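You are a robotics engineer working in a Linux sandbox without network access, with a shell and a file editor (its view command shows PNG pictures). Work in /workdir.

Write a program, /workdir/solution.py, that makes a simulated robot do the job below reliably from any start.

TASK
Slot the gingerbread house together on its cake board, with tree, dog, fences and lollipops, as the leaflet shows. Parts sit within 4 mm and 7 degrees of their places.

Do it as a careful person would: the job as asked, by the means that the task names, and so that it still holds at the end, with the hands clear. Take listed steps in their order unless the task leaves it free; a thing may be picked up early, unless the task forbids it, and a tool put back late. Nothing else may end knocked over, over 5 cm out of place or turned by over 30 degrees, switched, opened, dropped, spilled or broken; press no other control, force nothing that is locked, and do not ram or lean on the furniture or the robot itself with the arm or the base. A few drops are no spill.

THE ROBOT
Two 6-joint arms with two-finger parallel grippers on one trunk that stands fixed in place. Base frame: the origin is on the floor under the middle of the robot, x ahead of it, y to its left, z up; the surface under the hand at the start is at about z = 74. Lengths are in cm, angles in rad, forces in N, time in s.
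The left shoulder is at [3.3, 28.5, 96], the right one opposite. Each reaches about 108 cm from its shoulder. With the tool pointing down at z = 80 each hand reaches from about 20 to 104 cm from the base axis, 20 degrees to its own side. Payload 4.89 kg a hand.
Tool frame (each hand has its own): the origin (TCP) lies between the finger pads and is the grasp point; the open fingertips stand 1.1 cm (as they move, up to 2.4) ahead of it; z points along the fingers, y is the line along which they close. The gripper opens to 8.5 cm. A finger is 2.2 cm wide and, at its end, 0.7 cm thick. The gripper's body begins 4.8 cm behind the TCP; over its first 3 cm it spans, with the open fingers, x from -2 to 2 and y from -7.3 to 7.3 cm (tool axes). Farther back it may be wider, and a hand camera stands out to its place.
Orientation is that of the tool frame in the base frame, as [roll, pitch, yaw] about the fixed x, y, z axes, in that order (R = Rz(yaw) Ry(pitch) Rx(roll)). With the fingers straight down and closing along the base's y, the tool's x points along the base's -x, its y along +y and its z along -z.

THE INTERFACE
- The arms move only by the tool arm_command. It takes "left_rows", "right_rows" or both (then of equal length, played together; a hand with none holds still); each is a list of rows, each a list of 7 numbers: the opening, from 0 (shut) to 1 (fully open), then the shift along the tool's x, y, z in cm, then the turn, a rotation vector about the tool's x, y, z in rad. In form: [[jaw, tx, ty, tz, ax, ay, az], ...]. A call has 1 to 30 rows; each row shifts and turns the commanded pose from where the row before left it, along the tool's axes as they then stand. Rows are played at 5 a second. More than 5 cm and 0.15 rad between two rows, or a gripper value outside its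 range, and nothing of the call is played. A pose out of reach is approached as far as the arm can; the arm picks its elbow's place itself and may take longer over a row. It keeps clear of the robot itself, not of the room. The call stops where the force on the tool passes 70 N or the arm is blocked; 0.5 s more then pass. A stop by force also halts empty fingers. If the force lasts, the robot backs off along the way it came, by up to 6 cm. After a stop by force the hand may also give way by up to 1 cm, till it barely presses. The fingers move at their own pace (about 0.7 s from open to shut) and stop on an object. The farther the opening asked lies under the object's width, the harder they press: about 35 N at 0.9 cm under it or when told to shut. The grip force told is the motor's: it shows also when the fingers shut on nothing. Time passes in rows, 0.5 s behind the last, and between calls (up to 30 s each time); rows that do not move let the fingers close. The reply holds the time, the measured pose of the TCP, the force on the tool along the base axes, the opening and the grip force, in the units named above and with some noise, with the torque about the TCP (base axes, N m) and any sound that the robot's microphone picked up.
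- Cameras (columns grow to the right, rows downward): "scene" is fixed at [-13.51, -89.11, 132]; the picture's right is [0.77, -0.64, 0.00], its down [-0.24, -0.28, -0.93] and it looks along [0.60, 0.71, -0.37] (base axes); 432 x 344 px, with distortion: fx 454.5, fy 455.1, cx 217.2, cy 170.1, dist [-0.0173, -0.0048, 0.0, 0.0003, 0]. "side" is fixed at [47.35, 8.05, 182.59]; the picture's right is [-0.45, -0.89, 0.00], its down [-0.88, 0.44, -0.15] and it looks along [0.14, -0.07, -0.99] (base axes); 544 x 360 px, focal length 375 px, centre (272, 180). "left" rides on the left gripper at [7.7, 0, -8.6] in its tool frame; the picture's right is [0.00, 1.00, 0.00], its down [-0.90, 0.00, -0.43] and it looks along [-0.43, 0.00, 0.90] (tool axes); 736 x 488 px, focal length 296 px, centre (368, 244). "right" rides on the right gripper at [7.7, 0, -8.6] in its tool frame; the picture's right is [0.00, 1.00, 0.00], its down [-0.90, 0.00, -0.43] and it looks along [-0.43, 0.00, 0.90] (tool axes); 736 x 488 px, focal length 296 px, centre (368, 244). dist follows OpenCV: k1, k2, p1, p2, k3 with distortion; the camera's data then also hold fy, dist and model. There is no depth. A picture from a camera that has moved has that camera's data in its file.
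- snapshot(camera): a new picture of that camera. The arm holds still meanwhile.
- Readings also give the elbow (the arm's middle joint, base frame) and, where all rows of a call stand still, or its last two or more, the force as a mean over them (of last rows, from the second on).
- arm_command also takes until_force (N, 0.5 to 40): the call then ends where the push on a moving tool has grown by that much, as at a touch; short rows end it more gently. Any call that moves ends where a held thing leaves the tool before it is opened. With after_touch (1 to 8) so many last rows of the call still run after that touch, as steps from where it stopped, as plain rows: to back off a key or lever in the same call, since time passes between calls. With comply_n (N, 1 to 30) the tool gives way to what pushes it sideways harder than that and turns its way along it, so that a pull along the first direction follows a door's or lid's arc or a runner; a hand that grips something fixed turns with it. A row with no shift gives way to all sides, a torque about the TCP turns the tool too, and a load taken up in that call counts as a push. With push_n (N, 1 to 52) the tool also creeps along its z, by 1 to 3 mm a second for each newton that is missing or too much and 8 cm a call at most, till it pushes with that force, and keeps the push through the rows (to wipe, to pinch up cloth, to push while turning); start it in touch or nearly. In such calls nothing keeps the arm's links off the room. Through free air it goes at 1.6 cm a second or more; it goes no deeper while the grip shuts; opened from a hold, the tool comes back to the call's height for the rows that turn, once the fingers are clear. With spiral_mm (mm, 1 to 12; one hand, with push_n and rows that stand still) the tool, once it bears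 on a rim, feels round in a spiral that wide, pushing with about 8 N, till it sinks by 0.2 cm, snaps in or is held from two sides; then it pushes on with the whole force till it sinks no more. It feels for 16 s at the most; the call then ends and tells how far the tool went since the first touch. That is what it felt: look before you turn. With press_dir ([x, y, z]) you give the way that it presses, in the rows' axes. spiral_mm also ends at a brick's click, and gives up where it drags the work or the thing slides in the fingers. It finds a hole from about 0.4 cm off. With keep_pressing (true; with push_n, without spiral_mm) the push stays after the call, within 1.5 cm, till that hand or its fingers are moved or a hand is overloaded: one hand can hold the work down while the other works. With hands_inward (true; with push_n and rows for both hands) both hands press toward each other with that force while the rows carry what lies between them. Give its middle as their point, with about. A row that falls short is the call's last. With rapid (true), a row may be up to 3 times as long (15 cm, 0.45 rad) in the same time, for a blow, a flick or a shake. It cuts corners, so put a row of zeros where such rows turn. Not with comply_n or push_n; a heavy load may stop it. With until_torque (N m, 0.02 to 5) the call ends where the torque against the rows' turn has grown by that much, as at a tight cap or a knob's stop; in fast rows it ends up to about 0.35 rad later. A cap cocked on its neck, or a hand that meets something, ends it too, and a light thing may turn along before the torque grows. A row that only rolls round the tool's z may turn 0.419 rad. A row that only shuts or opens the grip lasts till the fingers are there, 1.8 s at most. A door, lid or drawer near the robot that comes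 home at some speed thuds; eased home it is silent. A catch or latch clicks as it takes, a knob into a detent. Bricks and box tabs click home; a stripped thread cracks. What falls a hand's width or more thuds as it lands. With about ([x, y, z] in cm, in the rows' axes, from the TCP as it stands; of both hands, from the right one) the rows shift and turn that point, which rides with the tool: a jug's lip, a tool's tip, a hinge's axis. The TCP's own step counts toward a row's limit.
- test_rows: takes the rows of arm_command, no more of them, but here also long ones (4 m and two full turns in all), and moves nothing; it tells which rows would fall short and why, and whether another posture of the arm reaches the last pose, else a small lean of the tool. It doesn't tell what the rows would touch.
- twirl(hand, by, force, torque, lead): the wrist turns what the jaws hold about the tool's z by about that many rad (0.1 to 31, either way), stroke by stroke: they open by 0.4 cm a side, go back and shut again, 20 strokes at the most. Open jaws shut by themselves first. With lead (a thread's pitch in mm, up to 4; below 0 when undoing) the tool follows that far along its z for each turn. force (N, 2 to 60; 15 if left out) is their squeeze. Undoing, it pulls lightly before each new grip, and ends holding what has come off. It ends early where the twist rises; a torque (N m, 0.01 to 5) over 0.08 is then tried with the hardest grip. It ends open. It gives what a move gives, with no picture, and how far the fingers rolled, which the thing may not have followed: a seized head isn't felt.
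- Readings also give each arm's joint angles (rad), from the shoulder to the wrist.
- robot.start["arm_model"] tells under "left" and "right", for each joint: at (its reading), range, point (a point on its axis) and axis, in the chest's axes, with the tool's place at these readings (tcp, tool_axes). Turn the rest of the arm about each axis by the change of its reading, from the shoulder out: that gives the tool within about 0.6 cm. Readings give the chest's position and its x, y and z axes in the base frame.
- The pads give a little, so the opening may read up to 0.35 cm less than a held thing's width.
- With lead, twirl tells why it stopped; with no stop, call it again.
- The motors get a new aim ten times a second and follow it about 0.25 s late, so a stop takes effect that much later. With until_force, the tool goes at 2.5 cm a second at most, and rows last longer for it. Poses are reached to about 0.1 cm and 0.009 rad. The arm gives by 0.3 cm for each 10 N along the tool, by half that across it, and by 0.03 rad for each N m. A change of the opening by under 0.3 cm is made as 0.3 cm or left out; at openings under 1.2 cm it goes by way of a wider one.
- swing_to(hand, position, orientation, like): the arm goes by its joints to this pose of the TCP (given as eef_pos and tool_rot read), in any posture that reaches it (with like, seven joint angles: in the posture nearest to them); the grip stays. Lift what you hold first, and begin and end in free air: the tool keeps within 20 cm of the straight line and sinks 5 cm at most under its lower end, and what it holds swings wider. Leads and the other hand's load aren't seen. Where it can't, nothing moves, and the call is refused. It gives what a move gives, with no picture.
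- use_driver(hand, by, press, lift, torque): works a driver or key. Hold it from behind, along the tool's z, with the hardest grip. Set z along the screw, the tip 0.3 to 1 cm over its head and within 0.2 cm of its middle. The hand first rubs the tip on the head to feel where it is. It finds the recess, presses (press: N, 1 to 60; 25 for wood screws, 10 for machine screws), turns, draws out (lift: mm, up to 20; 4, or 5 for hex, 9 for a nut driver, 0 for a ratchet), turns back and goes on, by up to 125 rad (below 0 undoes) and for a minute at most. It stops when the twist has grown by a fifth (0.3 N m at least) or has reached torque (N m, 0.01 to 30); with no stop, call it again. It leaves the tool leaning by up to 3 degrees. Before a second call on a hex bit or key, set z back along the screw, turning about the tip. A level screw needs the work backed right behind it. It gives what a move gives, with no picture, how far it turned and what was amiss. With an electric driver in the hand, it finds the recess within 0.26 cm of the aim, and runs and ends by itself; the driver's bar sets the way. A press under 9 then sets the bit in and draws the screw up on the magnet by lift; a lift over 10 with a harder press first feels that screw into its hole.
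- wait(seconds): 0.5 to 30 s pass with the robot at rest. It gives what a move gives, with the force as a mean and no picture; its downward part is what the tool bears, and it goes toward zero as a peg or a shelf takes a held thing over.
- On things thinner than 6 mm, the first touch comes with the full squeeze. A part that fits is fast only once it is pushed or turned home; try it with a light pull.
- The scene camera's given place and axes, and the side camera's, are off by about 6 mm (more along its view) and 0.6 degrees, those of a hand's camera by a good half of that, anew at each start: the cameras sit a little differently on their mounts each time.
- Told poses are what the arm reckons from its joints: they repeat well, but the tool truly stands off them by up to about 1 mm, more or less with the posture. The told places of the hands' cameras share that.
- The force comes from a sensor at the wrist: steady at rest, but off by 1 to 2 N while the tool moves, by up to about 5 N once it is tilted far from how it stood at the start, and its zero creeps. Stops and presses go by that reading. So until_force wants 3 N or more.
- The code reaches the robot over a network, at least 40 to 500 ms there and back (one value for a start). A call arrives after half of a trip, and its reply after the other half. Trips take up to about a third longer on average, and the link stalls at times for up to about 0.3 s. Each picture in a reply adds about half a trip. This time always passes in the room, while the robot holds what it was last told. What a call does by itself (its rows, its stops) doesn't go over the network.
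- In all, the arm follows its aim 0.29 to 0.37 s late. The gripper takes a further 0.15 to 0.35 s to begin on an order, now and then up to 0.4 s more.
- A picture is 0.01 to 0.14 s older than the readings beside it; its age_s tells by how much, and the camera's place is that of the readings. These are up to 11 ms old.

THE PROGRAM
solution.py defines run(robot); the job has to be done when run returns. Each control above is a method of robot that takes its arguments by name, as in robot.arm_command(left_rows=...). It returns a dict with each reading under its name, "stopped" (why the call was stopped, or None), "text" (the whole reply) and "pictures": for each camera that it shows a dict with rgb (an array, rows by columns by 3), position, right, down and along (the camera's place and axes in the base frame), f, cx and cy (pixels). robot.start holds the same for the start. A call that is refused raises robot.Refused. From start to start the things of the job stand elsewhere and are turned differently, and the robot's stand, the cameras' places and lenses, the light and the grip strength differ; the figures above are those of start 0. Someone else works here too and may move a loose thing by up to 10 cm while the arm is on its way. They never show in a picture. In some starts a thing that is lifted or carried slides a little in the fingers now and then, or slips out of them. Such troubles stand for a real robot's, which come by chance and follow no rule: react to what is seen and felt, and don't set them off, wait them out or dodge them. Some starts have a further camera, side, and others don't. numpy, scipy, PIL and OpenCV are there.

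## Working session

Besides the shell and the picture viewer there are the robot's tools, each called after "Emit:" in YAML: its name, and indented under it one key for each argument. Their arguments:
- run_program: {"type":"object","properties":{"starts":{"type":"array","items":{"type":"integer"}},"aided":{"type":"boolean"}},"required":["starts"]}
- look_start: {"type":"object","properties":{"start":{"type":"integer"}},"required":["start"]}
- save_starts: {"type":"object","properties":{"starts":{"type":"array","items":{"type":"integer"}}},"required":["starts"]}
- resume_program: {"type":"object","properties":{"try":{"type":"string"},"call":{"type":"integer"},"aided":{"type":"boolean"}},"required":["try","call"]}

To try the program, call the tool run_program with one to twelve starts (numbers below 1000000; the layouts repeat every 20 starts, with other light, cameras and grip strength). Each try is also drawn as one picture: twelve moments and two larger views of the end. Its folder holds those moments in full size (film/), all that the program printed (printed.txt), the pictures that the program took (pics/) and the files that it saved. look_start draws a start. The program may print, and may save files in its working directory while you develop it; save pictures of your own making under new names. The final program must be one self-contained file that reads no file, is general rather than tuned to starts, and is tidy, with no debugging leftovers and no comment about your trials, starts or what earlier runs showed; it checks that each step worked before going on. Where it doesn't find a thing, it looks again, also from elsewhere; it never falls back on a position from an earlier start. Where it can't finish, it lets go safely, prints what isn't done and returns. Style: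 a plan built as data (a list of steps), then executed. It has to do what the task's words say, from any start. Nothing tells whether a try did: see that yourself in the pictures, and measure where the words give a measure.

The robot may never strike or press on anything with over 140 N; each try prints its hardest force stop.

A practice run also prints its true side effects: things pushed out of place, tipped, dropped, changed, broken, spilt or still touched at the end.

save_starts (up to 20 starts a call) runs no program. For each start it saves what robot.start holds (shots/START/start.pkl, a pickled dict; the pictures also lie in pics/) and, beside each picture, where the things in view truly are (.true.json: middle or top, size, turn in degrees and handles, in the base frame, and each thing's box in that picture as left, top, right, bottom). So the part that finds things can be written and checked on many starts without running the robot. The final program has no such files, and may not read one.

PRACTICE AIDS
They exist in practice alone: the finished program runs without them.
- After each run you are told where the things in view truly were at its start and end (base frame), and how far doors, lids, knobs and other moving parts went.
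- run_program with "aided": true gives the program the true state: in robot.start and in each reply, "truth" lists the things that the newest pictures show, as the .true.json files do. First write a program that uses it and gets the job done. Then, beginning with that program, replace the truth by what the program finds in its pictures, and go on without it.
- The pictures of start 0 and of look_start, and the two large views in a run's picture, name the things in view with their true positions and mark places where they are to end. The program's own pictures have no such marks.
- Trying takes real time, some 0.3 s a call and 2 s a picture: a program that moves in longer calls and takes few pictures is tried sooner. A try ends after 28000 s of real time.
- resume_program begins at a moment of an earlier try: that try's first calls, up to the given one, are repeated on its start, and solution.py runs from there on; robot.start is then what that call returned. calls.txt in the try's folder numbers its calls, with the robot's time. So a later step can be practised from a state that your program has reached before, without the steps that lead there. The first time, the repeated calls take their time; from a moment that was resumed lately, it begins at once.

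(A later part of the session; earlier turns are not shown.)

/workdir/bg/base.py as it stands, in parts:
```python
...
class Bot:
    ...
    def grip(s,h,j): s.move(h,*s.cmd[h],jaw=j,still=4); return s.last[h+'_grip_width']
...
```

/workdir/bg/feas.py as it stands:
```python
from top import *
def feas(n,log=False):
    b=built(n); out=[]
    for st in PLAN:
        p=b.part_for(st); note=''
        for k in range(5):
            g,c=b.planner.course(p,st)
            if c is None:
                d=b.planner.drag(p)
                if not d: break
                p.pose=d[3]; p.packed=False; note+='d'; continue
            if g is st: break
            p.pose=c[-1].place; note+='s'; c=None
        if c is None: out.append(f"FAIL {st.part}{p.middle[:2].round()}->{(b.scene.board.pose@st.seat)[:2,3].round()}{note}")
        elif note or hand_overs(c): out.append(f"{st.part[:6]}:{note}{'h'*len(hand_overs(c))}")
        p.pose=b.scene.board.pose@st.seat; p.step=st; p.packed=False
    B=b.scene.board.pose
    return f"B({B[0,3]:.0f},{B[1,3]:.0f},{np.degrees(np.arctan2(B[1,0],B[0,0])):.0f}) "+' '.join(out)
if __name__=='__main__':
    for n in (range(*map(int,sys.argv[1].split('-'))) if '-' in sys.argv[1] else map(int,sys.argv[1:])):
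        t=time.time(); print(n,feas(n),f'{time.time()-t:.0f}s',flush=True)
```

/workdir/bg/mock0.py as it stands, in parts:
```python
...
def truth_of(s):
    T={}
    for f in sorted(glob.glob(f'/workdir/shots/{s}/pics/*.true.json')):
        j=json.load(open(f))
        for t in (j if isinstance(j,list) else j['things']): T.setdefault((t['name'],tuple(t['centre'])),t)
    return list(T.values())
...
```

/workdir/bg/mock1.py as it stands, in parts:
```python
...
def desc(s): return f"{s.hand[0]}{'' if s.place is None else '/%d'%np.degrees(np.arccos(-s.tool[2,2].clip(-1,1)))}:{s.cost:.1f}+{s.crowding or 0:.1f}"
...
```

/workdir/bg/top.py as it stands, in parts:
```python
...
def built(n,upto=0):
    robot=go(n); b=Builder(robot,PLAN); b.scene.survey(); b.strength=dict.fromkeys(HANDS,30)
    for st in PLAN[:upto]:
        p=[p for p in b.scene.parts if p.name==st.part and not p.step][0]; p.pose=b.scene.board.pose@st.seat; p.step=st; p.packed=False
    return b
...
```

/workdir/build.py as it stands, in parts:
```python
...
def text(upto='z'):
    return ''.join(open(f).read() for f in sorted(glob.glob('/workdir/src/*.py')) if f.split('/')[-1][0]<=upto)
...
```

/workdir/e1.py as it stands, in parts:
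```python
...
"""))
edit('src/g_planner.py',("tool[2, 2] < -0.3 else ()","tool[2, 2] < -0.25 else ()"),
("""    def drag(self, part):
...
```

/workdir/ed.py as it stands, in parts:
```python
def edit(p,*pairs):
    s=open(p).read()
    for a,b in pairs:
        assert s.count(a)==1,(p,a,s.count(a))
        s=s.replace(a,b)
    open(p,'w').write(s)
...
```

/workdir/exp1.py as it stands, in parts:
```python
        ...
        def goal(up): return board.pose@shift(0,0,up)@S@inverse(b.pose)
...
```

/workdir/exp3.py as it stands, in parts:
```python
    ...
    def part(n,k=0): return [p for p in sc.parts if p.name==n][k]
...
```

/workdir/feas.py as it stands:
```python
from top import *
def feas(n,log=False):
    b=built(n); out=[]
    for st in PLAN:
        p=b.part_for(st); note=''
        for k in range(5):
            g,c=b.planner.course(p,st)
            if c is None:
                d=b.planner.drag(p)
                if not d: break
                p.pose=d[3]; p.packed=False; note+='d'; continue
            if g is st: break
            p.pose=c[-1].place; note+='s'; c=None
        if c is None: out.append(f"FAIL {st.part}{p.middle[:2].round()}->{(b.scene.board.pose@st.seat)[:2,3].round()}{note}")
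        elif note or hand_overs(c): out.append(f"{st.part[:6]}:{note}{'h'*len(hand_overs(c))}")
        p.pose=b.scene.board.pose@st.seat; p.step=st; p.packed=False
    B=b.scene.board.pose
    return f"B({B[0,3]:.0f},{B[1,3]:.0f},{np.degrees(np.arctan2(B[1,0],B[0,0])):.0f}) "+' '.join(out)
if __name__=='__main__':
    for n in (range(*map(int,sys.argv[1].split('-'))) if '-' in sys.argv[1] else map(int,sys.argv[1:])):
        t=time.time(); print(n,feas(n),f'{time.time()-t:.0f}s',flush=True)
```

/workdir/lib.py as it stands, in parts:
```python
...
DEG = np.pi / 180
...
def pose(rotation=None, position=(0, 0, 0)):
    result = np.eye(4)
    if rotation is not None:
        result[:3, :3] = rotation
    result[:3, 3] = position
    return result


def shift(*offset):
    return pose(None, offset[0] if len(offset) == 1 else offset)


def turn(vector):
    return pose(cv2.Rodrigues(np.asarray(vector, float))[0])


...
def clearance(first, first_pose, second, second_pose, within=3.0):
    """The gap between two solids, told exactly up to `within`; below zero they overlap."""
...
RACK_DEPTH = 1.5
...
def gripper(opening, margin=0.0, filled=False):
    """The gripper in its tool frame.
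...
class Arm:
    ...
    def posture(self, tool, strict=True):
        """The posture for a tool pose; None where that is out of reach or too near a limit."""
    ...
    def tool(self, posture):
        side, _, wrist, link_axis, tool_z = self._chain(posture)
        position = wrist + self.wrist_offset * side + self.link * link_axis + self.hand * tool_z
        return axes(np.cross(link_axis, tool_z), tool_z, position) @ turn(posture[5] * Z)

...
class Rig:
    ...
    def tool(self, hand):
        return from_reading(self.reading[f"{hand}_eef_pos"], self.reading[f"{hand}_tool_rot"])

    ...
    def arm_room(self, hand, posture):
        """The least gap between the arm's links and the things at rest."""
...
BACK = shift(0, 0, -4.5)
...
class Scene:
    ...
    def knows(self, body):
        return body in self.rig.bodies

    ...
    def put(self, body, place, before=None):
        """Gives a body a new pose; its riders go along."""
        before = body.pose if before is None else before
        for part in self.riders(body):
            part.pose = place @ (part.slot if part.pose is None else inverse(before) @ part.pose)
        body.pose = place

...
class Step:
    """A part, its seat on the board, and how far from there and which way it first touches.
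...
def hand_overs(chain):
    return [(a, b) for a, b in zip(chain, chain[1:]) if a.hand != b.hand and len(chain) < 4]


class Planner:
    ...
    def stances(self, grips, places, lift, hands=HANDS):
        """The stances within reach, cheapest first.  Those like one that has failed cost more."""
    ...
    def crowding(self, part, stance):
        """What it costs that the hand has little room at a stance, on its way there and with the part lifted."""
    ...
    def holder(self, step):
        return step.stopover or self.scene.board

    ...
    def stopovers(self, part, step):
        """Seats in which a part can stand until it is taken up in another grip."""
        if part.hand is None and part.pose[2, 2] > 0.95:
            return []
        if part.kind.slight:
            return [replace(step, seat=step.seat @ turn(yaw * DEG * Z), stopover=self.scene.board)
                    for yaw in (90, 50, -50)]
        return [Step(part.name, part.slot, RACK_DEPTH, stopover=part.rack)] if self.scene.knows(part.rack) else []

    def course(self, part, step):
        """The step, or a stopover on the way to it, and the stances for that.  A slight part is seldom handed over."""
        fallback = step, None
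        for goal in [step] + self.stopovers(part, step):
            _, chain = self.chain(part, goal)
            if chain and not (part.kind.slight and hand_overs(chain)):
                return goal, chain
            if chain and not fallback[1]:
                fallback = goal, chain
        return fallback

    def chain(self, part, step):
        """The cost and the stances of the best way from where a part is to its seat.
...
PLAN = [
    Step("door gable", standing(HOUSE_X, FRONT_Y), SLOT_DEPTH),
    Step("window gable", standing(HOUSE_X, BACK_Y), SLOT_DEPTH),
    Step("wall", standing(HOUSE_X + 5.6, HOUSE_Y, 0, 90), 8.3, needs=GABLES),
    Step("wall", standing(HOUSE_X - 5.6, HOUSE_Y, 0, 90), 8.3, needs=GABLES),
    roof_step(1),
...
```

View /workdir/runs/047_start89/film.png

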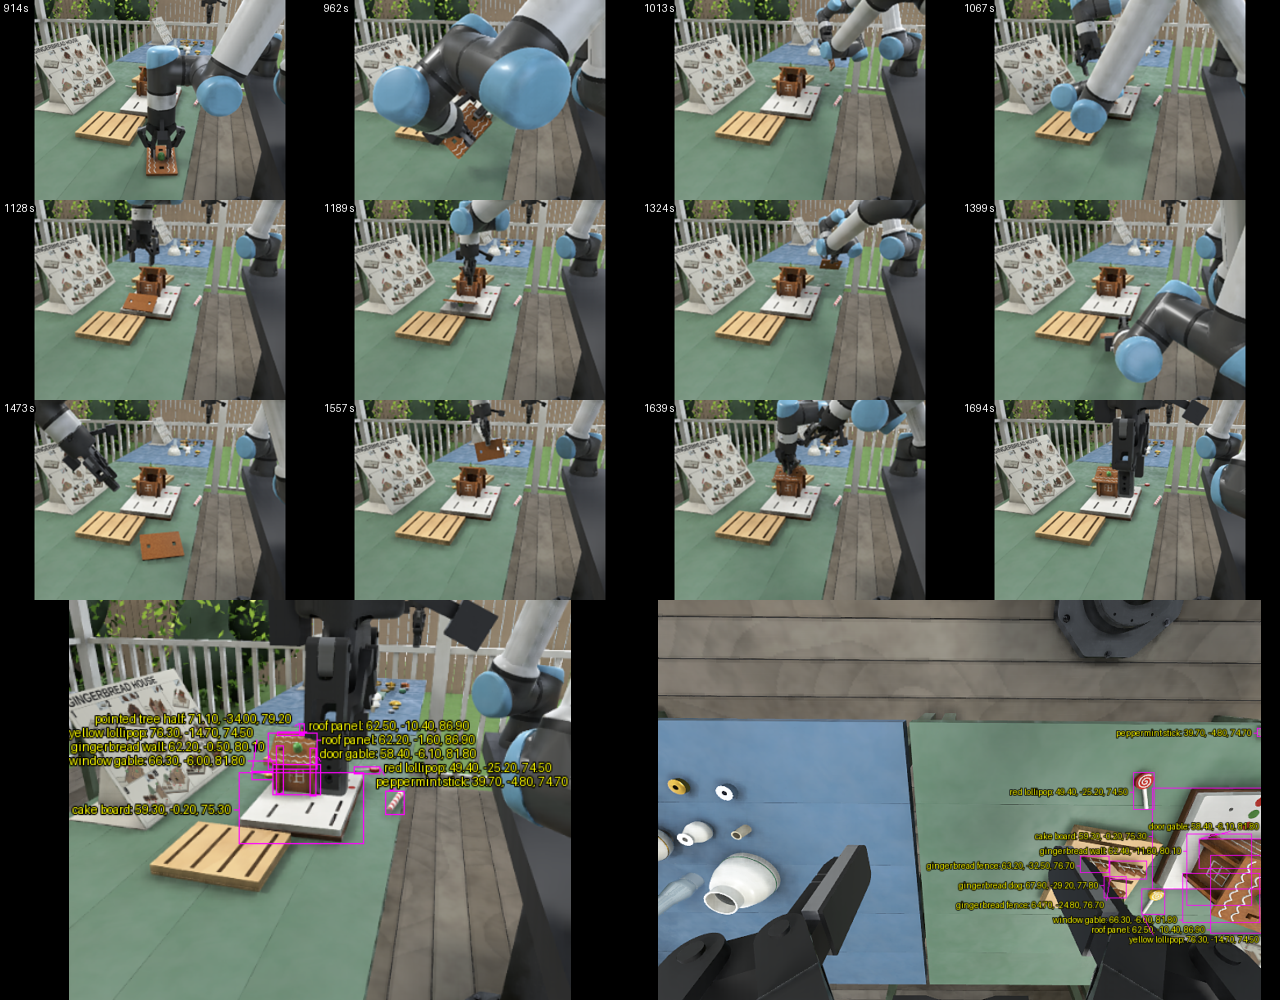

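```bash
cd /workdir && cp -r src src_047 && cat > e3.py <<'E'
from ed import edit
edit('src/g_planner.py',("""            return [replace(step, seat=step.seat @ turn(yaw * DEG * Z), stopover=self.scene.board)
                    for yaw in (90, 50, -50)]
""","""            garden = self.scene.racks[0]
            return ([replace(step, seat=step.seat @ turn(yaw * DEG * Z), stopover=self.scene.board)
                     for yaw in (90, 50, -50)]
                    + [Step(part.name, shift(*hole, -RACK_DEPTH) @ turn(yaw * DEG * Z), RACK_DEPTH, stopover=garden)
                       for hole in RACK_HOLES for yaw in (0, 90, 45, -45) if self.scene.knows(garden)])
"""),
("""            if chain and not (part.kind.slight and hand_overs(chain)):
                return goal, chain
            if chain and not fallback[1]:
                fallback = goal, chain
        return fallback
""","""            if chain and not (part.kind.slight and (hand_overs(chain) or self.is_dead_end(part, goal, step))):
                return goal, chain
            if chain and not fallback[1]:
                fallback = goal, chain
        return fallback

    def is_dead_end(self, part, goal, step):
        \"\"\"Whether no hand could take a part on from a stopover to its seat.\"\"\"
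        standing = replace(part, hand=None, grip=None, pose=self.holder(goal).pose @ goal.seat)
        return goal is not step and self.chain(standing, step)[1] is None
"""))
E
python3 e3.py && python3 -c "
from build import text
open('lib.py','w').write(text())
open('bg/lib.py','w').write(text().replace('tilts=(0, 12, 19, 26, 38), closing','tilts=(0, 12, 19, 26, 38, 50, 60), closing'))" && export OMP_NUM_THREADS=1 && (cd bg; cp ../feas.py .; python3 feas.py 438 101 316 > ../f3.txt 2>&1 &) ; python3 feas.py 307 308; rm -f pics/a.png; python3 top.py 201:12 206:12 438:7; sleep 20; cat f3.txt
```

```text
307 B(71,10,73) red lo:s yellow:s 61s
308 B(74,4,71) red lo:s yellow:sh 47s
438 B(76,9,-163) FAIL forked tree half[ 83. -18.]->[88.  8.] pointe:h 47s
101 B(79,1,-161) FAIL forked tree half[ 82. -28.]->[90. -1.] pointe:h FAIL dog[ 79. -33.]->[85.  5.] 39s
316 B(82,-6,13) FAIL wall[81. 27.]->[92. -0.] 40s
```

View /workdir/pics/a.png

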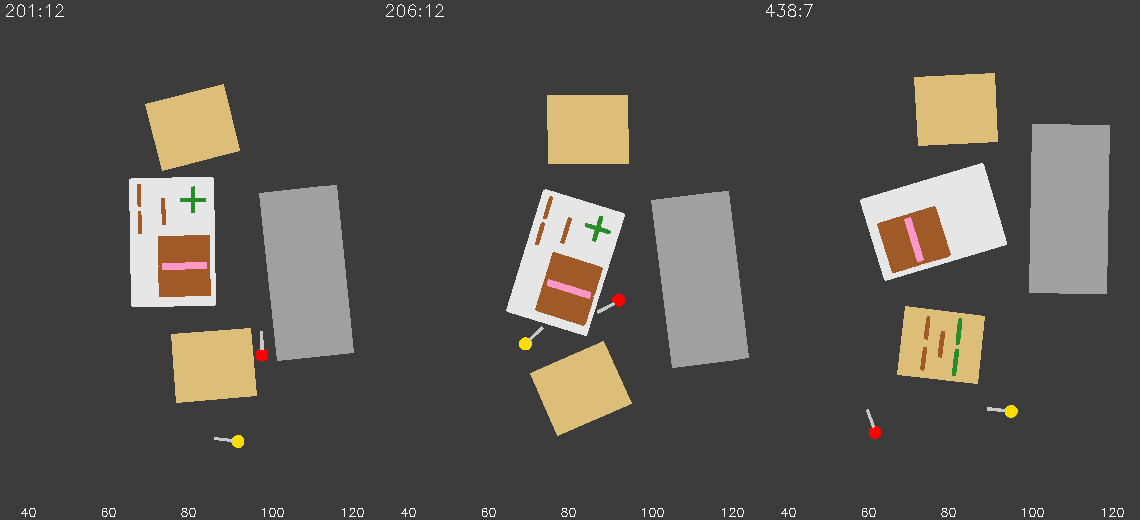

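```bash
cd /workdir && cat > t63.py <<'E'
from top import *
for n,k in ((438,7),(101,7),(101,9),(316,2),(316,3)):
    for dx in (0,-2,-4):
        b=built(n,k); sc=b.scene; sc.put(sc.board,shift(dx*X)@sc.board.pose); st=PLAN[k]; p=[p for p in sc.parts if p.name==st.part and not p.step][0]; P=b.planner
        S=P.stances([g for g in p.kind.grips if g.firm],[sc.board.pose@st.seat@t for t in p.kind.alike],(st.entry+1)*Z)
        ok=[s for s in S if P.crowding(p,s)<np.inf]
        why=[]
        for s in S[:8] if not ok else []:
            rooms={x.name[:5]:min(clearance(gripper(s.grip.opening),t,x.solid,x.pose) for t in (s.tool,s.tool@BACK)) for x in b.rig.bodies if x is not p}; m=min(rooms,key=rooms.get)
            why.append(f"{desc(s)[:4]} {m}{rooms[m]:.1f} arm{b.rig.arm_room(s.hand,b.rig.arms[s.hand].posture(s.tool)):.1f}")
        print(n,st.part,dx,len(S),len(ok),[desc(s) for s in ok[:2]],why,flush=True)
E
OMP_NUM_THREADS=1 python3 t63.py; python3 - <<'E'
from mock0 import *
for n in range(20):
    t=[t for t in truth_of(n) if t['name']=='cake board'][0]; print(n,t['centre'][:2],t['yaw'],end='; ')
E
```

```text
438 forked tree half 0 82 28 ['l/0:0.4+0.0', 'l/0:0.4+0.0'] []
438 forked tree half -2 84 28 ['l/0:0.1+0.0', 'l/0:0.1+0.0'] []
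438 forked tree half -4 88 32 ['l/0:0.1+0.0', 'l/0:0.1+0.0'] []
101 forked tree half 0 72 14 ['l/18:1.0+0.0', 'l/18:1.0+0.0'] []
101 forked tree half -2 76 16 ['l/11:0.7+0.0', 'l/11:0.7+0.0'] []
101 forked tree half -4 84 24 ['l/11:0.5+0.0', 'l/11:0.5+0.0'] []
101 dog 0 42 10 ['l/0:0.1+0.0', 'l/0:0.4+0.0'] []
101 dog -2 48 15 ['l/0:0.1+0.0', 'l/0:0.4+0.0'] []
101 dog -4 53 20 ['l/0:0.1+0.0', 'r/0:0.3+0.0'] []
316 wall 0 56 0 [] ['l/25 windo-0.5 arm4.5', 'l/25 windo-0.5 arm4.5', 'l/25 windo-0.4 arm6.0', 'l/25 windo-0.4 arm6.0', 'l/25 windo-0.5 arm4.5', 'l/25 windo-0.5 arm4.5', 'l/18 windo-0.4 arm5.7', 'l/18 windo-0.4 arm5.7']
316 wall -2 84 8 ['l/18:2.2+0.0', 'l/18:2.2+0.0'] []
316 wall -4 136 16 ['l/11:1.1+0.0', 'l/11:1.1+0.0'] []
316 wall 0 376 96 ['r/0:0.1+0.0', 'r/0:0.1+0.0'] []
316 wall -2 404 100 ['l/0:0.1+0.0', 'l/0:0.1+0.0'] []
316 wall -4 424 108 ['l/0:0.1+0.0', 'l/0:0.1+0.0'] []
0 [63.7, 10.2] 9.0; 1 [63.6, 2.1] -84.0; 2 [68.8, 13.6] 177.0; 3 [61.8, 4.3] -93.0; 4 [63.4, 1.9] 170.0; 5 [63.6, 2.4] 176.0; 6 [71.3, 9.6] 173.0; 7 [75.5, 6.7] -89.0; 8 [65.5, 0.8] 18.0; 9 [59.3, -0.2] -89.0; 10 [69.3, 3.2] 91.0; 11 [66.8, -0.4] -5.0; 12 [79.1, -10.5] 4.0; 13 [58.5, 13.6] -5.0; 14 [69.5, 7.2] -6.0; 15 [66.5, 3.8] -88.0; 16 [74.6, 2.0] -89.0; 17 [70.3, 2.7] -90.0; 18 [58.7, 12.3] 6.0; 19 [70.2, 8.0] -161.0; 
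```

```bash
cd /workdir; ls; wc -l src/*.py; cat build.py; cat devrun.py; ls runs 2>/dev/null | tail
```

```text
base.py
bg
build.py
dev.py
devdrop.py
devres.py
devrun.py
dv.py
e043.txt
e1.py
e2.py
e3.py
ed.py
exp1.py
exp10.py
exp11.py
exp12.py
exp13.py
exp14.py
exp15.py
exp16.py
exp2.py
exp3.py
exp4.py
exp5.py
exp6.py
exp7.py
exp8.py
exp9.py
f2.txt
f3.txt
f400.txt
fa.txt
fb.txt
feas.py
leaflets.pkl
lib.py
m0.txt
m1.txt
m2a.txt
m2b.txt
mkres.py
mkres2.py
mock0.py
mock1.py
mock2.py
mock3.py
mock_a.txt
mont.py
pc.py
pics
prof
runs
shots
solution.py
solution_043.py
src
src_030
src_038
src_039
src_040
src_041
src_047
st.py
start0
summ.py
summ2.py
t1.py
t10.py
t11.py
t12.py
t13.py
t14.py
t15.py
t16.py
t17.py
t18.py
t19.py
t2.py
t20.py
t21.py
t22.py
t23.py
t24.py
t25.py
t26.py
t27.py
t28.py
t29.py
t3.py
t30.py
t31.py
t32.py
t33.py
t34.py
t35.py
t36.py
t37.py
t38.py
t39.py
t4.py
t40.py
t41.py
t5.py
t50.py
t51.py
t52.py
t6.py
t60.py
t61.py
t62.py
t63.py
t7.py
t8.py
t9.py
tones.pkl
top.py
un.py
v2.py
verify.py
   286 src/a_geometry.py
   119 src/b_models.py
   393 src/c_vision.py
   424 src/d_motion.py
   192 src/e_kit.py
   405 src/f_scene.py
   329 src/g_planner.py
   396 src/h_builder.py
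    42 src/i_plan.py
  2586 total
import glob,sys
def text(upto='z'):
    return ''.join(open(f).read() for f in sorted(glob.glob('/workdir/src/*.py')) if f.split('/')[-1][0]<=upto)
if __name__=='__main__':
    t=text()
    open('/workdir/lib.py','w').write(t)
    for extra in sys.argv[1:]: t+='\n\n'+open(extra).read()
    open('/workdir/solution.py','w').write(t)
import pickle as _pk, time as _tm, re as _re, traceback as _tb
np.set_printoptions(precision=2,suppress=True,linewidth=200)
_LOG=[]; _S=dict(calls=0,depth=0,rig=None,builder=None); _F=open('trace.txt','w')
def _t(*a): print(f"[{_S['calls']}]"+' '*_S['depth'],*a,file=_F,flush=True)
def _d(a,b):
    s=to_step(inverse(a)@b); return f"{s[:3].round(2)}{np.degrees(s[3:]).round(1)}".replace('  ',' ')
def _desc(s): return f"{s.hand[0]}{'' if s.place is None else '/%d'%np.degrees(np.arccos(-s.tool[2,2].clip(-1,1)))}:w{s.grip.pinch.width}:{s.cost:.1f}+{s.crowding or 0:.1f}"
class _Robot:
    def __init__(s,r): s.r=r; s.start=r.start; s.Refused=r.Refused
    def snapshot(s,**k): _S['calls']+=1; return s.r.snapshot(**k)
    def arm_command(s,**k):
        _S['calls']+=1; r=s.r.arm_command(**k); h='left' if 'left_rows' in k else 'right'
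        o={a:b for a,b in k.items() if 'rows' not in a and a!='press_dir'}
        extra=[l for l in r['text'].split('\n') if l.strip() and not _re.match(r'(time|left_|right_|chest|truth)',l)]
        if r['stopped'] or any('ound' in l or 'heard' in l for l in extra):
            _t('cmd',h,o,'pos',np.array(r[h+'_eef_pos']),'F',np.array(r[h+'_contact_force']),'w',r[h+'_grip_width'],'|',(r['stopped'] or '')[:60],'|',' '.join(extra)[:260] if 'push_n' in o or not r['stopped'] or 'ound' in r['text'] else '')
        _S['last']=r; return r
_oldview=Rig.view
def _view(self,hand,picture=None):
    v=_oldview(self,hand,picture); sc=_S['builder'].scene
    _LOG.append(dict(hand=hand,call=_S['calls'] if picture is None else 0,f=v.focal,tools=v.tools,openings=v.openings,mount=v.mount.pose.copy(),nominal=self.nominal[hand],gains=v.mount.gains,time=self.reading['time'],
        bodies=[(k,b.name,b.pose.copy(),b.hand,b in self.bodies) for k,b in enumerate([sc.board,sc.leaflet]+sc.racks+sc.parts) if b.pose is not None],truth=self.reading.get('truth')))
    v.number=len(_LOG)-1
    return v
Rig.view=_view
_oldfit=fit
def fit(views,free,*a,**k):
    first={b:b.pose for b in free}; m=_oldfit(views,free,*a,**k)
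    _t('fit',[v.number for v in views] if len(views)<7 else len(views),*[f"{b.name} {m[b].found}/{m[b].expected}={m[b].share:.2f} {_d(first[b],b.pose)}" for b in free])
    return m
def _wrap(cls,name,before=None,after=None):
    old=getattr(cls,name)
    def new(s,*a,**k):
        _t(name,*(before(s,*a,**k) if before else ())); _S['depth']+=1
        try: r=old(s,*a,**k)
        except Trouble as e: _t('TROUBLE',e); raise
        finally: _S['depth']-=1
        if after: _t(' ->',*after(s,r,*a,**k))
        return r
    setattr(cls,name,new)
def _truth(rig,body):
    key={'wall':'gingerbread wall','dog':'gingerbread dog','fence':'gingerbread fence'}.get(body.name,body.name)
    T=[t for t in rig.reading.get('truth') or [] if t['name']==key]
    if not T or body.pose is None: return ()
    m=carry(rig.where(body),body.solid.middle); t=min(T,key=lambda t:np.linalg.norm(m-t['centre']))
    return 'vs truth',(m-t['centre']).round(2),'tilt',t['tilt']
_n=lambda s,*a,**k:[x.name for x in a if isinstance(x,Body)]+[x for x in a if isinstance(x,str)]
_wrap(Builder,'carry_out',lambda s,st:(st.part,'t=%.0f cpu=%.0f'%(s.rig.reading['time'],_tm.process_time())))
_oldchain=Planner.course
def _chain(s,part,step):
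    t=_tm.process_time(); r=_oldchain(s,part,step)
    import sys
    if sys._getframe(1).f_code.co_name in('pick_up','deliver'): _t('chain','' if r[0] is step else 'STOPOVER',*map(_desc,r[1] or ()),'cpu %.1f'%(_tm.process_time()-t))
    return r
Planner.course=_chain
_oldplay=Rig.play
def _play(s,hand,poses,*a,**k):
    r=_oldplay(s,hand,poses,*a,**k)
    if not r and poses and not s.reading['stopped']: _t('SHORT',hand,_d(poses[-1],s.tool(hand)),s.force(hand),len(poses),a,k,s.reading['text'][-400:].replace('\n',' '))
    return r
Rig.play=_play
_oldpinch=Builder.pinch
def _pinch(s,hand,*a):
    c=_S['calls']; T=s.rig.tool(hand); f=s.rig.force(hand); e=_d(s.rig.aim[hand],T); seq=[]; so=s.rig.set_opening
    def spy(h,o):
        r=so(h,o)
        if o<a[0].width: seq.append(f"{o:.2f}>{s.rig.opening(h)}/{s.rig.grip_force(h)}"+'!'*(not r))
        return r
    s.rig.set_opening=spy
    try: r=_oldpinch(s,hand,*a)
    finally: del s.rig.set_opening
    _t('seq',*seq); _t('pinch',r,'tries',(_S['calls']-c+1)//2,'err before',e,'moved',_d(T,s.rig.tool(hand)),'dF',(s.rig.force(hand)-f).round(1)); return r
Builder.pinch=_pinch
_wrap(Scene,'line_up',None,lambda s,r,v,p,h:_truth(s.rig,p)); _wrap(Builder,'put_down',_n)
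_oldgrasp=Builder.grasp
def _grasp(s,hand,part,grip,goal,opening):
    rig=s.rig; line=rig.line; notes=[]
    def spy(h,*a,**k):
        r=line(h,*a,**k); notes.append(f"{(rig.tool(h)-goal)[:3,3].round(2)}F{rig.force(h)}".replace('  ',' ')); return r
    rig.line=spy
    try: return _oldgrasp(s,hand,part,grip,goal,opening)
    finally: del rig.line; _t('approach',*notes)
Builder.grasp=_grasp
_wrap(Builder,'grasp',_n,lambda s,r,h,*a:('width',s.rig.opening(h),'grip',s.rig.grip_force(h),s.rig.force(h)))
_wrap(Builder,'lay_down',_n,lambda s,r,*a:(r,)); _wrap(Builder,'set_in',_n,lambda s,r,*a:(r,))
_wrap(Builder,'hand_over',_n); _wrap(Builder,'draw_clear',_n)
_oldlower=Builder.lower
def _lower(s,part,step,goal):
    rig=s.rig; seat=goal@part.pose; notes=[]; play=rig.play; hand=part.hand; f0=rig.force(hand)
    def spy(h,poses,*a,**k):
        r=play(h,poses,*a,**k)
        if k.get('rest'):
            st=to_step(inverse(seat)@rig.where(part)); f=(rig.force(h)-f0)@seat[:3,:3]
            notes.append(f"    {st[0]:5.2f} {st[1]:5.2f} {st[2]:5.2f} rot {np.degrees(st[3:]).round(2)} F {f.round(1)} g {rig.grip_force(h)}")
        return r
    rig.play=spy; _t('lower',part.name)
    try: return _oldlower(s,part,step,goal)
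    finally: del rig.play; print('\n'.join(notes),file=_F,flush=True)
Builder.lower=_lower
_wrap(Builder,'is_seated',_n,lambda s,r,v,p:(r,*_truth(s.rig,p)))
_wrap(Builder,'inspect'); _wrap(Builder,'recover')
_wrap(Scene,'locate',_n,lambda s,r,p:(p.middle,*_truth(s.rig,p)))
_wrap(Scene,'hunt',_n); _wrap(Scene,'find_holder',_n,lambda s,r,v,b:(r,)); _wrap(Scene,'find_part',_n,lambda s,r,v,p:(r,*_truth(s.rig,p)))
_wrap(Rig,'full_grip',None,lambda s,r,h:(r,)); _wrap(Scene,'sighted',None,lambda s,r,v,p:(_d(s.rig.where(p),r),))
_wrap(Scene,'has_moved',_n,lambda s,r,*a:(r,))
_wrap(Scene,'gauge',_n,lambda s,r,v,p,**k:(*_truth(s.rig,p),*(('bite %.2f'%p.bite(),) if p.kind.slight else ())))
_wrap(Scene,'survey',None,lambda s,r:('leaflet',None if s.leaflet.pose is None else (s.leaflet.middle,np.degrees(to_step(s.leaflet.pose)[5])),*_truth(s.rig,s.leaflet),[_d(s.rig.nominal[h],s.rig.mounts[h].pose) for h in HANDS]))
_init=Builder.__init__
def _newinit(s,robot,plan): _S['builder']=s; _init(s,robot,plan)
Builder.__init__=_newinit
_run=run
def run(robot):
    try: _run(_Robot(robot))
    except Exception: _t(_tb.format_exc()); raise
    finally: _t('end cpu',_tm.process_time()); _pk.dump(_LOG,open('log.pkl','wb'))
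_oldcreep=creep
def creep(*a):
    r=_oldcreep(*a); _t('creep %.2f'%r); return r
_oldplant=Builder.plant
def _plant(s,part,step,goal):
    global _oldlower
    keep,_oldlower=_oldlower,_oldplant
    try: return _lower(s,part,step,goal)
    finally: _oldlower=keep
Builder.plant=_plant
043_start85
043_start87
043_start88
043_start89
043_start90
043_start99
044_start89
045_start89
046_start89
047_start89
```

```bash
cd /workdir; cat src/h_builder.py src/i_plan.py
```

```text
# --------------------------------------------------------------- building

ROUNDS = 3
ATTEMPTS = 14
TOUCH = 1.6
STRIDE = 0.3
STIFFNESS = 19.0
USUAL_STRENGTH = 33.0
SAFE_UNDER = 0.08
LEAST_BITE = 0.2
MOST_CREEP = 0.8
TOLERANCE = (0.33, 5.5 * DEG)
ACROSS = [(0, y) for y in (0, 0.05, -0.05, 0.1, -0.1, 0.025, -0.025, 0.15, -0.15, 0.075, -0.075)]
AROUND = [(0, 0)] + [(r * np.cos(a), r * np.sin(a)) for r in (0.12, 0.25) for a in np.arange(5) * 0.8 * np.pi + 5 * r]


class Builder:
    """Carries out the steps of a plan and checks each."""

    def __init__(self, robot, plan):
        self.plan = plan
        self.rig = Rig(robot)
        self.scene = Scene(self.rig)
        self.planner = Planner(self.scene)
        self.doubts = self.unseen = 0
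        self.strength = {}

    def undone(self):
        return [step for step in self.plan if not any(part.step is step for part in self.scene.parts)]

    def build(self):
        self.strength = {hand: self.rig.full_grip(hand) for hand in HANDS}
        self.scene.survey()
        for _ in range(ROUNDS):
            for step in self.undone():
                if not any(earlier.part in step.needs for earlier in self.undone()) and self.is_free(step):
                    self.carry_out(step)
            self.inspect()
            if not self.undone():
                break

    def is_free(self, step):
        """Whether no other part lies across a step's seat."""
        solid, seat = next(p.solid for p in self.scene.parts if p.name == step.part), self.scene.board.pose @ step.seat
        strays = [p for p in self.scene.parts if self.scene.knows(p) and not (p.step or p.hand or p.name == step.part)]
        return all(clearance(solid, seat, stray.solid, stray.pose) > 0 for stray in strays)

    def carry_out(self, step):
        """Tries a step again and again; if it can't be done now, it is left for the next round."""
        for _ in range(ATTEMPTS):
            try:
                part = self.part_for(step)
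                if part.hand is None:
                    self.pick_up(part, step)
                self.deliver(part, step)
                if part.step:
                    return self.check(part)
            except Trouble as trouble:
                print(f"{step.part}: {trouble}")
                self.recover(trouble)
        self.empty_hands()

    def part_for(self, step):
        """Of two parts that are alike, the one that leaves the easier work in all."""
        free = [part for part in self.scene.parts if part.name == step.part and part.step is None]
        steps = [step] + [later for later in self.undone() if later.part == step.part and later is not step]

        def cost(parts):
            return sum(min(self.planner.chain(*pair)[0], 50) if self.scene.knows(pair[0]) else 50
                       for pair in zip(parts, steps))

        free = [part for part in free if part.hand] or free
        return free[0] if len(free) == 1 else min(itertools.permutations(free), key=cost)[0]

    @contextlib.contextmanager
    def trying(self, stance):
        """If what is done at a stance fails, others are preferred from then on."""
        try:
            yield
        except Trouble:
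            self.planner.failures.append(stance)
            raise

    # gripping

    def holds(self, part):
        """Whether a part is in the fingers: by their force or, where that is too small to tell, by sight."""
        rig, hand = self.rig, part.hand
        return rig.grip_force(hand) > 1.5 or not rig.slipped[hand] and self.scene.shows(rig.view(hand), part)

    def pinch(self, hand, pinch, opening):
        """Closes the fingers lightly.  They don't stop at just the same width each time, so a slack grip is made anew.

        Where they feel nothing they are ordered further, but not so far under their reading that they squeeze hard.
        """
        rig = self.rig
        idle, order = min(rig.grip_force(hand), 0.6), pinch.width - pinch.under
        wanted = pinch.force * min(self.strength[hand] / USUAL_STRENGTH, 1)
        for attempt in range(16):
            closed = rig.set_opening(hand, order)
            force = rig.grip_force(hand) - idle
            if closed and force > max(wanted * 0.94 ** attempt, 0.8):
                return True
            if force < 0.5 and attempt:
                order = np.clip(rig.opening(hand) - SAFE_UNDER, order - 0.04, order)
            rig.set_opening(hand, opening)
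        return False

    def grasp(self, hand, part, grip, goal, opening):
        """Feels its way to a grip from just behind it and closes the fingers; backs off again if that goes wrong."""
        rig, start = self.rig, self.rig.aim[hand]
        if not rig.line(hand, goal @ shift(0, 0, -0.4), 0.5, rest=4, until_force=4):
            rig.line(hand, start, 1.0)
            raise Trouble(f"the {hand} hand met something on its way to the {part.name}")
        zero = rig.force(hand)
        rig.line(hand, goal, 0.2, rest=5)
        push = (zero - rig.force(hand)) @ goal[:3, 2]
        if push > 1:
            away = -goal[:3, 2] * (1 if part.hand else Z)
            rig.line(hand, shift(min(0.1 + push / STIFFNESS, 0.4) * away) @ goal, 0.2, rest=3)
        if not self.pinch(hand, grip.pinch, opening):
            self.let_go(hand, opening)
            raise Trouble(f"the {hand} hand didn't get hold of the {part.name}")

    def let_go(self, hand, opening):
        rig = self.rig
        rig.set_opening(hand, opening)
        rig.line(hand, rig.aim[hand] @ BACK, 0.8)

    def pick_up(self, part, step):
        rig, scene = self.rig, self.scene
        scene.locate(part)
        _, chain = self.planner.course(part, step)
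        if chain is None:
            self.draw_clear(part)
            raise Trouble(f"no grip had room to take the {part.name} to its seat")
        stance, hand, grip = chain[0], chain[0].hand, chain[0].grip
        with self.trying(stance):
            rig.make_way(hand, [stance.tool, shift(stance.lift) @ stance.tool], stance.opening)
            rig.travel(hand, stance.tool @ BACK, stance.opening)
            view = rig.view(hand)
            if scene.has_moved([view], part):
                raise Trouble(f"the {part.name} isn't where it was")
            self.grasp(hand, part, grip, scene.sighted(view, part) @ grip.tool, stance.opening)
            part.take(hand, grip)
            if not rig.line(hand, shift(stance.lift) @ rig.aim[hand], 0.6, rest=2) or not self.holds(part):
                raise Trouble(f"the {part.name} didn't come up")

    def draw_clear(self, part):
        """Puts the shut fingers on a part that lies too close to something and draws it away from there."""
        rig = self.rig
        for hand, tool, way, place in filter(None, [self.planner.drag(part)]):
            rig.make_way(hand, [tool, shift(way) @ tool], 0)
            rig.travel(hand, tool @ BACK, 0.1)
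            rig.line(hand, tool @ shift(0, 0, -0.3), 0.5, rest=4, until_force=4)
            pressing = dict(push_n=4, press_dir=(-tool[2, :3]).tolist())
            rig.play(hand, [], rest=6, **pressing)
            rig.line(hand, shift(way) @ rig.aim[hand], 0.25, **pressing)
            rig.line(hand, rig.aim[hand] @ BACK, 0.8)
            part.pose, part.packed = place, False

    def hand_over(self, part, giver, taker):
        rig = self.rig
        rig.travel(giver.hand, self.planner.meeting(part, giver, taker) @ giver.grip.tool)
        self.gauge(part, 2)
        if grips_clash(part.grip, taker.grip) == np.inf:
            raise Trouble(f"the {part.name} has slid in the fingers")
        rig.travel(taker.hand, rig.where(part) @ taker.grip.tool @ BACK, taker.grip.opening)
        place = self.scene.sighted(rig.view(taker.hand), part)
        self.grasp(taker.hand, part, taker.grip, place @ taker.grip.tool, taker.grip.opening)
        given = part.grip
        part.take(taker.hand, taker.grip)
        self.let_go(giver.hand, given.opening)
        rig.park(giver.hand)
        if not self.holds(part):
            raise Trouble(f"the {part.name} was lost between the hands")

    # setting down and setting in

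    def deliver(self, part, step):
        """Takes a held part to its seat, by way of the other hand if need be, or puts it down for another grip."""
        missed = []
        for _ in range(7):
            goal, chain = self.planner.course(part, step)
            if chain is None:
                return self.put_down(part)
            if chain[0].hand != chain[1].hand:
                self.hand_over(part, *chain[:2])
                continue
            with self.trying(chain[1]):
                if self.lay_down(part, chain[1]) if len(chain) == 4 else self.set_in(part, goal, chain[1]):
                    return
            self.planner.failures += missed[-1:]
            missed.append(chain[1])
        raise Trouble(f"the {part.name} doesn't stay still in the fingers")

    def gauge(self, part, count):
        """Measures how a part sits in the fingers, by its hand's own picture and so many of the other hand."""
        self.scene.gauge(self.scene.looks_at(part, count) + [self.rig.view(part.hand)], part)

    def lay_down(self, part, stance):
        """Lays a held part on the table.  Returns False if it sits otherwise in the fingers than was thought."""
        rig, hand = self.rig, part.hand
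        rig.travel(hand, shift(stance.lift) @ stance.tool)
        self.gauge(part, 2)
        if not is_near(part.grip.tool, stance.grip.tool, 1, 10 * DEG):
            return False
        rig.make_way(hand, [stance.tool, stance.tool @ BACK], stance.opening)
        rig.line(hand, shift(0.15 * Z) @ stance.place @ part.grip.tool, 0.4, rest=2, until_force=3)
        part.leave(stance.place)
        self.let_go(hand, stance.opening)
        return True

    def set_in(self, part, step, stance):
        """Sets a held part in its seat.  Returns False if it sits otherwise in the fingers than was thought."""
        rig, scene, hand = self.rig, self.scene, part.hand
        holder, way = self.planner.holder(step), self.planner.way_in(step)
        seat = inverse(holder.pose) @ stance.place
        if part.kind.slight:
            rig.travel(hand, self.planner.showplace(part, stance))
            self.gauge(part, 3)
            part.grip = replace(part.grip, firm=part.bite() > LEAST_BITE - 0.12 * part.poor_grips)
            part.poor_grips += not part.grip.firm
            stances = self.planner.stances([part.grip], [stance.place], stance.lift, [hand])
            if not stances or not part.grip.firm or self.planner.crowding(part, stances[0]) == np.inf:
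                return False
            stance = stances[0]
        rig.travel(hand, shift(stance.lift) @ stance.tool, ways=[way])
        views = scene.looks_at(part, 2, also=carry(stance.place, part.solid.middle * (1, 1, 0))) + [rig.view(hand)]
        if scene.has_moved(views, holder, 0.8):
            raise Moved(holder)
        if not part.kind.slight:
            scene.gauge(views, part)
        scene.line_up(views, part, holder)
        goal = holder.pose @ seat @ part.grip.tool
        if not is_near(goal, stance.tool, 0.5, 4 * DEG):
            return False
        rig.make_way(hand, [goal, goal @ BACK], stance.opening)
        try:
            if part.kind.slight:
                self.plant(part, step, goal)
            else:
                self.lower(part, step, goal)
                self.confirm(part, holder.pose @ seat)
        except Trouble:
            rise = step.entry + 1 - (rig.aim[hand] - goal)[:3, 3] @ way
            rig.make_way(hand, [shift(rise * way) @ rig.aim[hand]], stance.opening)
            rig.line(hand, shift(rise * way) @ rig.aim[hand], 0.5, rest=2)
            raise
        rig.make_way(hand, [goal @ BACK], stance.opening)
        part.leave(holder.pose @ seat)
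        part.step, part.packed = None if step.stopover else step, holder is part.rack
        self.let_go(hand, stance.opening)
        return True

    def confirm(self, part, seat):
        """Looks whether a part has gone home or has only slid in the fingers.

        After two such doubts in a row it is let go all the same, for it shows better then.
        """
        corners = part.solid.outline if part.kind is not STICK_KIND else np.array([5 * Y, -5 * Y])
        self.doubts, grip = self.doubts + 1, part.grip
        for count in (1, 3):
            part.take(part.hand, grip)
            with contextlib.suppress(Trouble):
                self.gauge(part, count)
                off = np.linalg.norm(carry(self.rig.where(part), corners) - carry(seat, corners), axis=1).max()
                if off < 0.9 or self.doubts > 2:
                    self.doubts = 0
                    return
        raise Trouble(f"the {part.name} hasn't gone home")

    def lower(self, part, step, goal):
        """Lowers a part into its seat in short strides, and where it meets something tries a little to the side.

        In so light a grip a part would slide before a moving hand felt the push, so the hand feels at rest.
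        """
        rig, hand, way = self.rig, part.hand, self.planner.way_in(step)
        foot = carry(part.pose, part.solid.skin[part.solid.skin[:, 2] < 1])
        sideways = (goal @ part.pose)[:3, :2]
        level, zero = step.entry + 0.15, None
        for offset in ACROSS if step.entry < 2 and not part.kind.loose else AROUND:
            order = rig.home_in(hand, shift(level * way + sideways @ offset) @ goal, way, foot)
            zero, top = rig.force(hand) if zero is None else zero, level
            for _ in range(int(level / STRIDE) + 8):
                rig.line(hand, shift((level - STRIDE - top) * way) @ order, 0.2, rest=4)
                push = rig.force(hand) - zero
                aside = push - push @ way * way
                if np.linalg.norm(aside) > max(TOUCH, 0.6 * push @ way):
                    order = shift(0.06 * unit(aside)) @ order
                elif push @ way > TOUCH or (level := level - STRIDE) < -0.2:
                    break
            if level < STRIDE + 0.05:
                return
            level += 0.1 * (level < step.entry)
        raise Trouble(f"the {part.name} doesn't go in")

    def plant(self, part, step, goal):
        """Lowers a slight part into its hole.  It would slide in the fingers almost unfelt, so it is watched as well.

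        The more often it has missed the hole, the wider the aim is scattered.
        """
        rig, hand, way = self.rig, part.hand, self.planner.way_in(step)
        scatter = self.scene.random.normal(size=3) * (1, 1, 0) * 0.025 * min(part.misses, 3)
        top = step.entry + 0.15
        order = rig.home_in(hand, shift(top * way + scatter) @ goal, way, part.pose[None, :3, 3])
        zero, first = rig.force(hand), rig.view(hand)
        for level in (step.entry - 0.25, step.entry - 0.55, 0.35):
            rig.line(hand, shift((level - top) * way) @ order, 0.2, rest=4)
            if (rig.force(hand) - zero) @ way > TOUCH or creep(first, rig.view(hand), part) > MOST_CREEP:
                part.misses += 1
                raise Trouble(f"the {part.name} has missed its hole")
        rig.line(hand, shift(-top * way) @ order, 0.2, rest=4)

    # checking

    def is_seated(self, views, part):
        """Whether the views show a part in its seat; None if they show too little of it."""
        match, place = self.scene.trial(views, part, 0.3)
        distance, (_, angle) = np.linalg.norm(carry(place, part.solid.middle) - part.middle), gap(place, part.pose)
        if match.expected < 25:
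            return None
        return match.share > 0.45 and distance < TOLERANCE[0] and angle < TOLERANCE[1]

    def check(self, part, views=()):
        """Looks at a part that should be in its seat, from up to four sides; if it isn't, its step counts as undone."""
        views = list(views)
        for count in (2, 3, 4):
            while len(views) < count and (view := self.scene.look_at(part, earlier=views)):
                views.append(view)
            self.scene.adjust(views, self.scene.board, 0.2)
            if self.is_seated(views, part):
                return
        part.step = None
        raise Trouble(f"the {part.name} isn't in its seat")

    def inspect(self):
        """Checks the finished work once more."""
        views = self.scene.looks_at(self.scene.board, 4)
        self.scene.adjust(views, self.scene.board, 0.2)
        for part in self.scene.riders(self.scene.board):
            if not self.is_seated(views, part):
                try:
                    self.check(part)
                except Trouble as trouble:
                    print(trouble)

    # mishaps

    def recover(self, trouble):
        """Takes note of what has slid, left the fingers or been moved, and puts down what can't be made out."""
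        rig = self.rig
        self.unseen = (self.unseen + 1) * isinstance(trouble, Unseen)
        for part in self.scene.parts:
            if part.hand:
                rig.play(part.hand, [], rest=4)
                if not self.holds(part):
                    print(f"the {part.name} has left the fingers")
                    part.leave(rig.where(part))
                    self.scene.forget(part)
                elif self.unseen > 1:
                    self.put_down(part)
                elif rig.slipped[part.hand]:
                    with contextlib.suppress(Trouble):
                        self.gauge(part, 2)
        if isinstance(trouble, Moved):
            with contextlib.suppress(Trouble):
                self.scene.hunt(trouble.body)

    def put_down(self, part):
        """Lowers a held part to a bare spot of the table and lets go of it there."""
        rig, hand = self.rig, part.hand
        for point, _ in self.planner.open_spots(part, 12):
            with contextlib.suppress(Trouble):
                rig.travel(hand, shift(point + 16 * Z) @ DOWN)
                break
        rig.line(hand, shift((TABLE - rig.tool(hand)[2, 3]) * Z) @ rig.aim[hand], 0.5, until_force=4)
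        grip = part.grip
        part.leave(rig.where(part))
        self.let_go(hand, grip.opening)

    def empty_hands(self):
        """Puts anything still held back in its rack or on the table."""
        for part in self.scene.parts:
            with contextlib.suppress(Trouble):
                if part.hand and self.scene.knows(part.rack):
                    self.deliver(part, Step(part.name, part.slot, RACK_DEPTH, stopover=part.rack))
            if part.hand:
                self.put_down(part)

    def finish(self):
        self.empty_hands()
        for hand in HANDS + HANDS[:1]:
            self.rig.park(hand)


# --------------------------------------------------------------- the plan

def standing(x, y, depth=SLOT_DEPTH, yaw=0):
    return shift(x, y, -depth) @ turn(yaw * DEG * Z)


def roof_step(side):
    seat = shift(HOUSE_X + side * 3.61, HOUSE_Y, 10.675 - SLOT_DEPTH) @ turn(side * PITCH * Y)
    return Step("roof panel", seat, 1.3, tuple(seat[:3, 2]), needs=("wall",))


HOUSE_Y = (FRONT_Y + BACK_Y) / 2
GABLES = ("door gable", "window gable")
PLAN = [
    Step("door gable", standing(HOUSE_X, FRONT_Y), SLOT_DEPTH),
    Step("window gable", standing(HOUSE_X, BACK_Y), SLOT_DEPTH),
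    Step("wall", standing(HOUSE_X + 5.6, HOUSE_Y, 0, 90), 8.3, needs=GABLES),
    Step("wall", standing(HOUSE_X - 5.6, HOUSE_Y, 0, 90), 8.3, needs=GABLES),
    roof_step(1),
    roof_step(-1),
    Step("peppermint stick", shift(HOUSE_X, HOUSE_Y, 14.11 - SLOT_DEPTH), 0.8, needs=("roof panel",)),
    Step("forked tree half", standing(-10.5, 5.2), SLOT_DEPTH),
    Step("pointed tree half", standing(-10.5, 5.2, 0, 90), 7.0, needs=("forked tree half",)),
    Step("dog", standing(-7.5, -2.2), SLOT_DEPTH),
    Step("fence", standing(-5.0, -8.2), SLOT_DEPTH),
    Step("fence", standing(-11.8, -8.2), SLOT_DEPTH),
    Step("red lollipop", standing(*BOARD_HOLES[0]), SLOT_DEPTH),
    Step("yellow lollipop", standing(*BOARD_HOLES[1]), SLOT_DEPTH),
]


def run(robot):
    builder = Builder(robot, PLAN)
    try:
        builder.build()
    except (Trouble, robot.Refused) as trouble:
        print(f"Stopping: {trouble}")
    builder.finish()
    undone = [step.part for step in builder.undone()]
    print("Not done: " + ", ".join(undone) if undone else "The gingerbread house is finished.")
```

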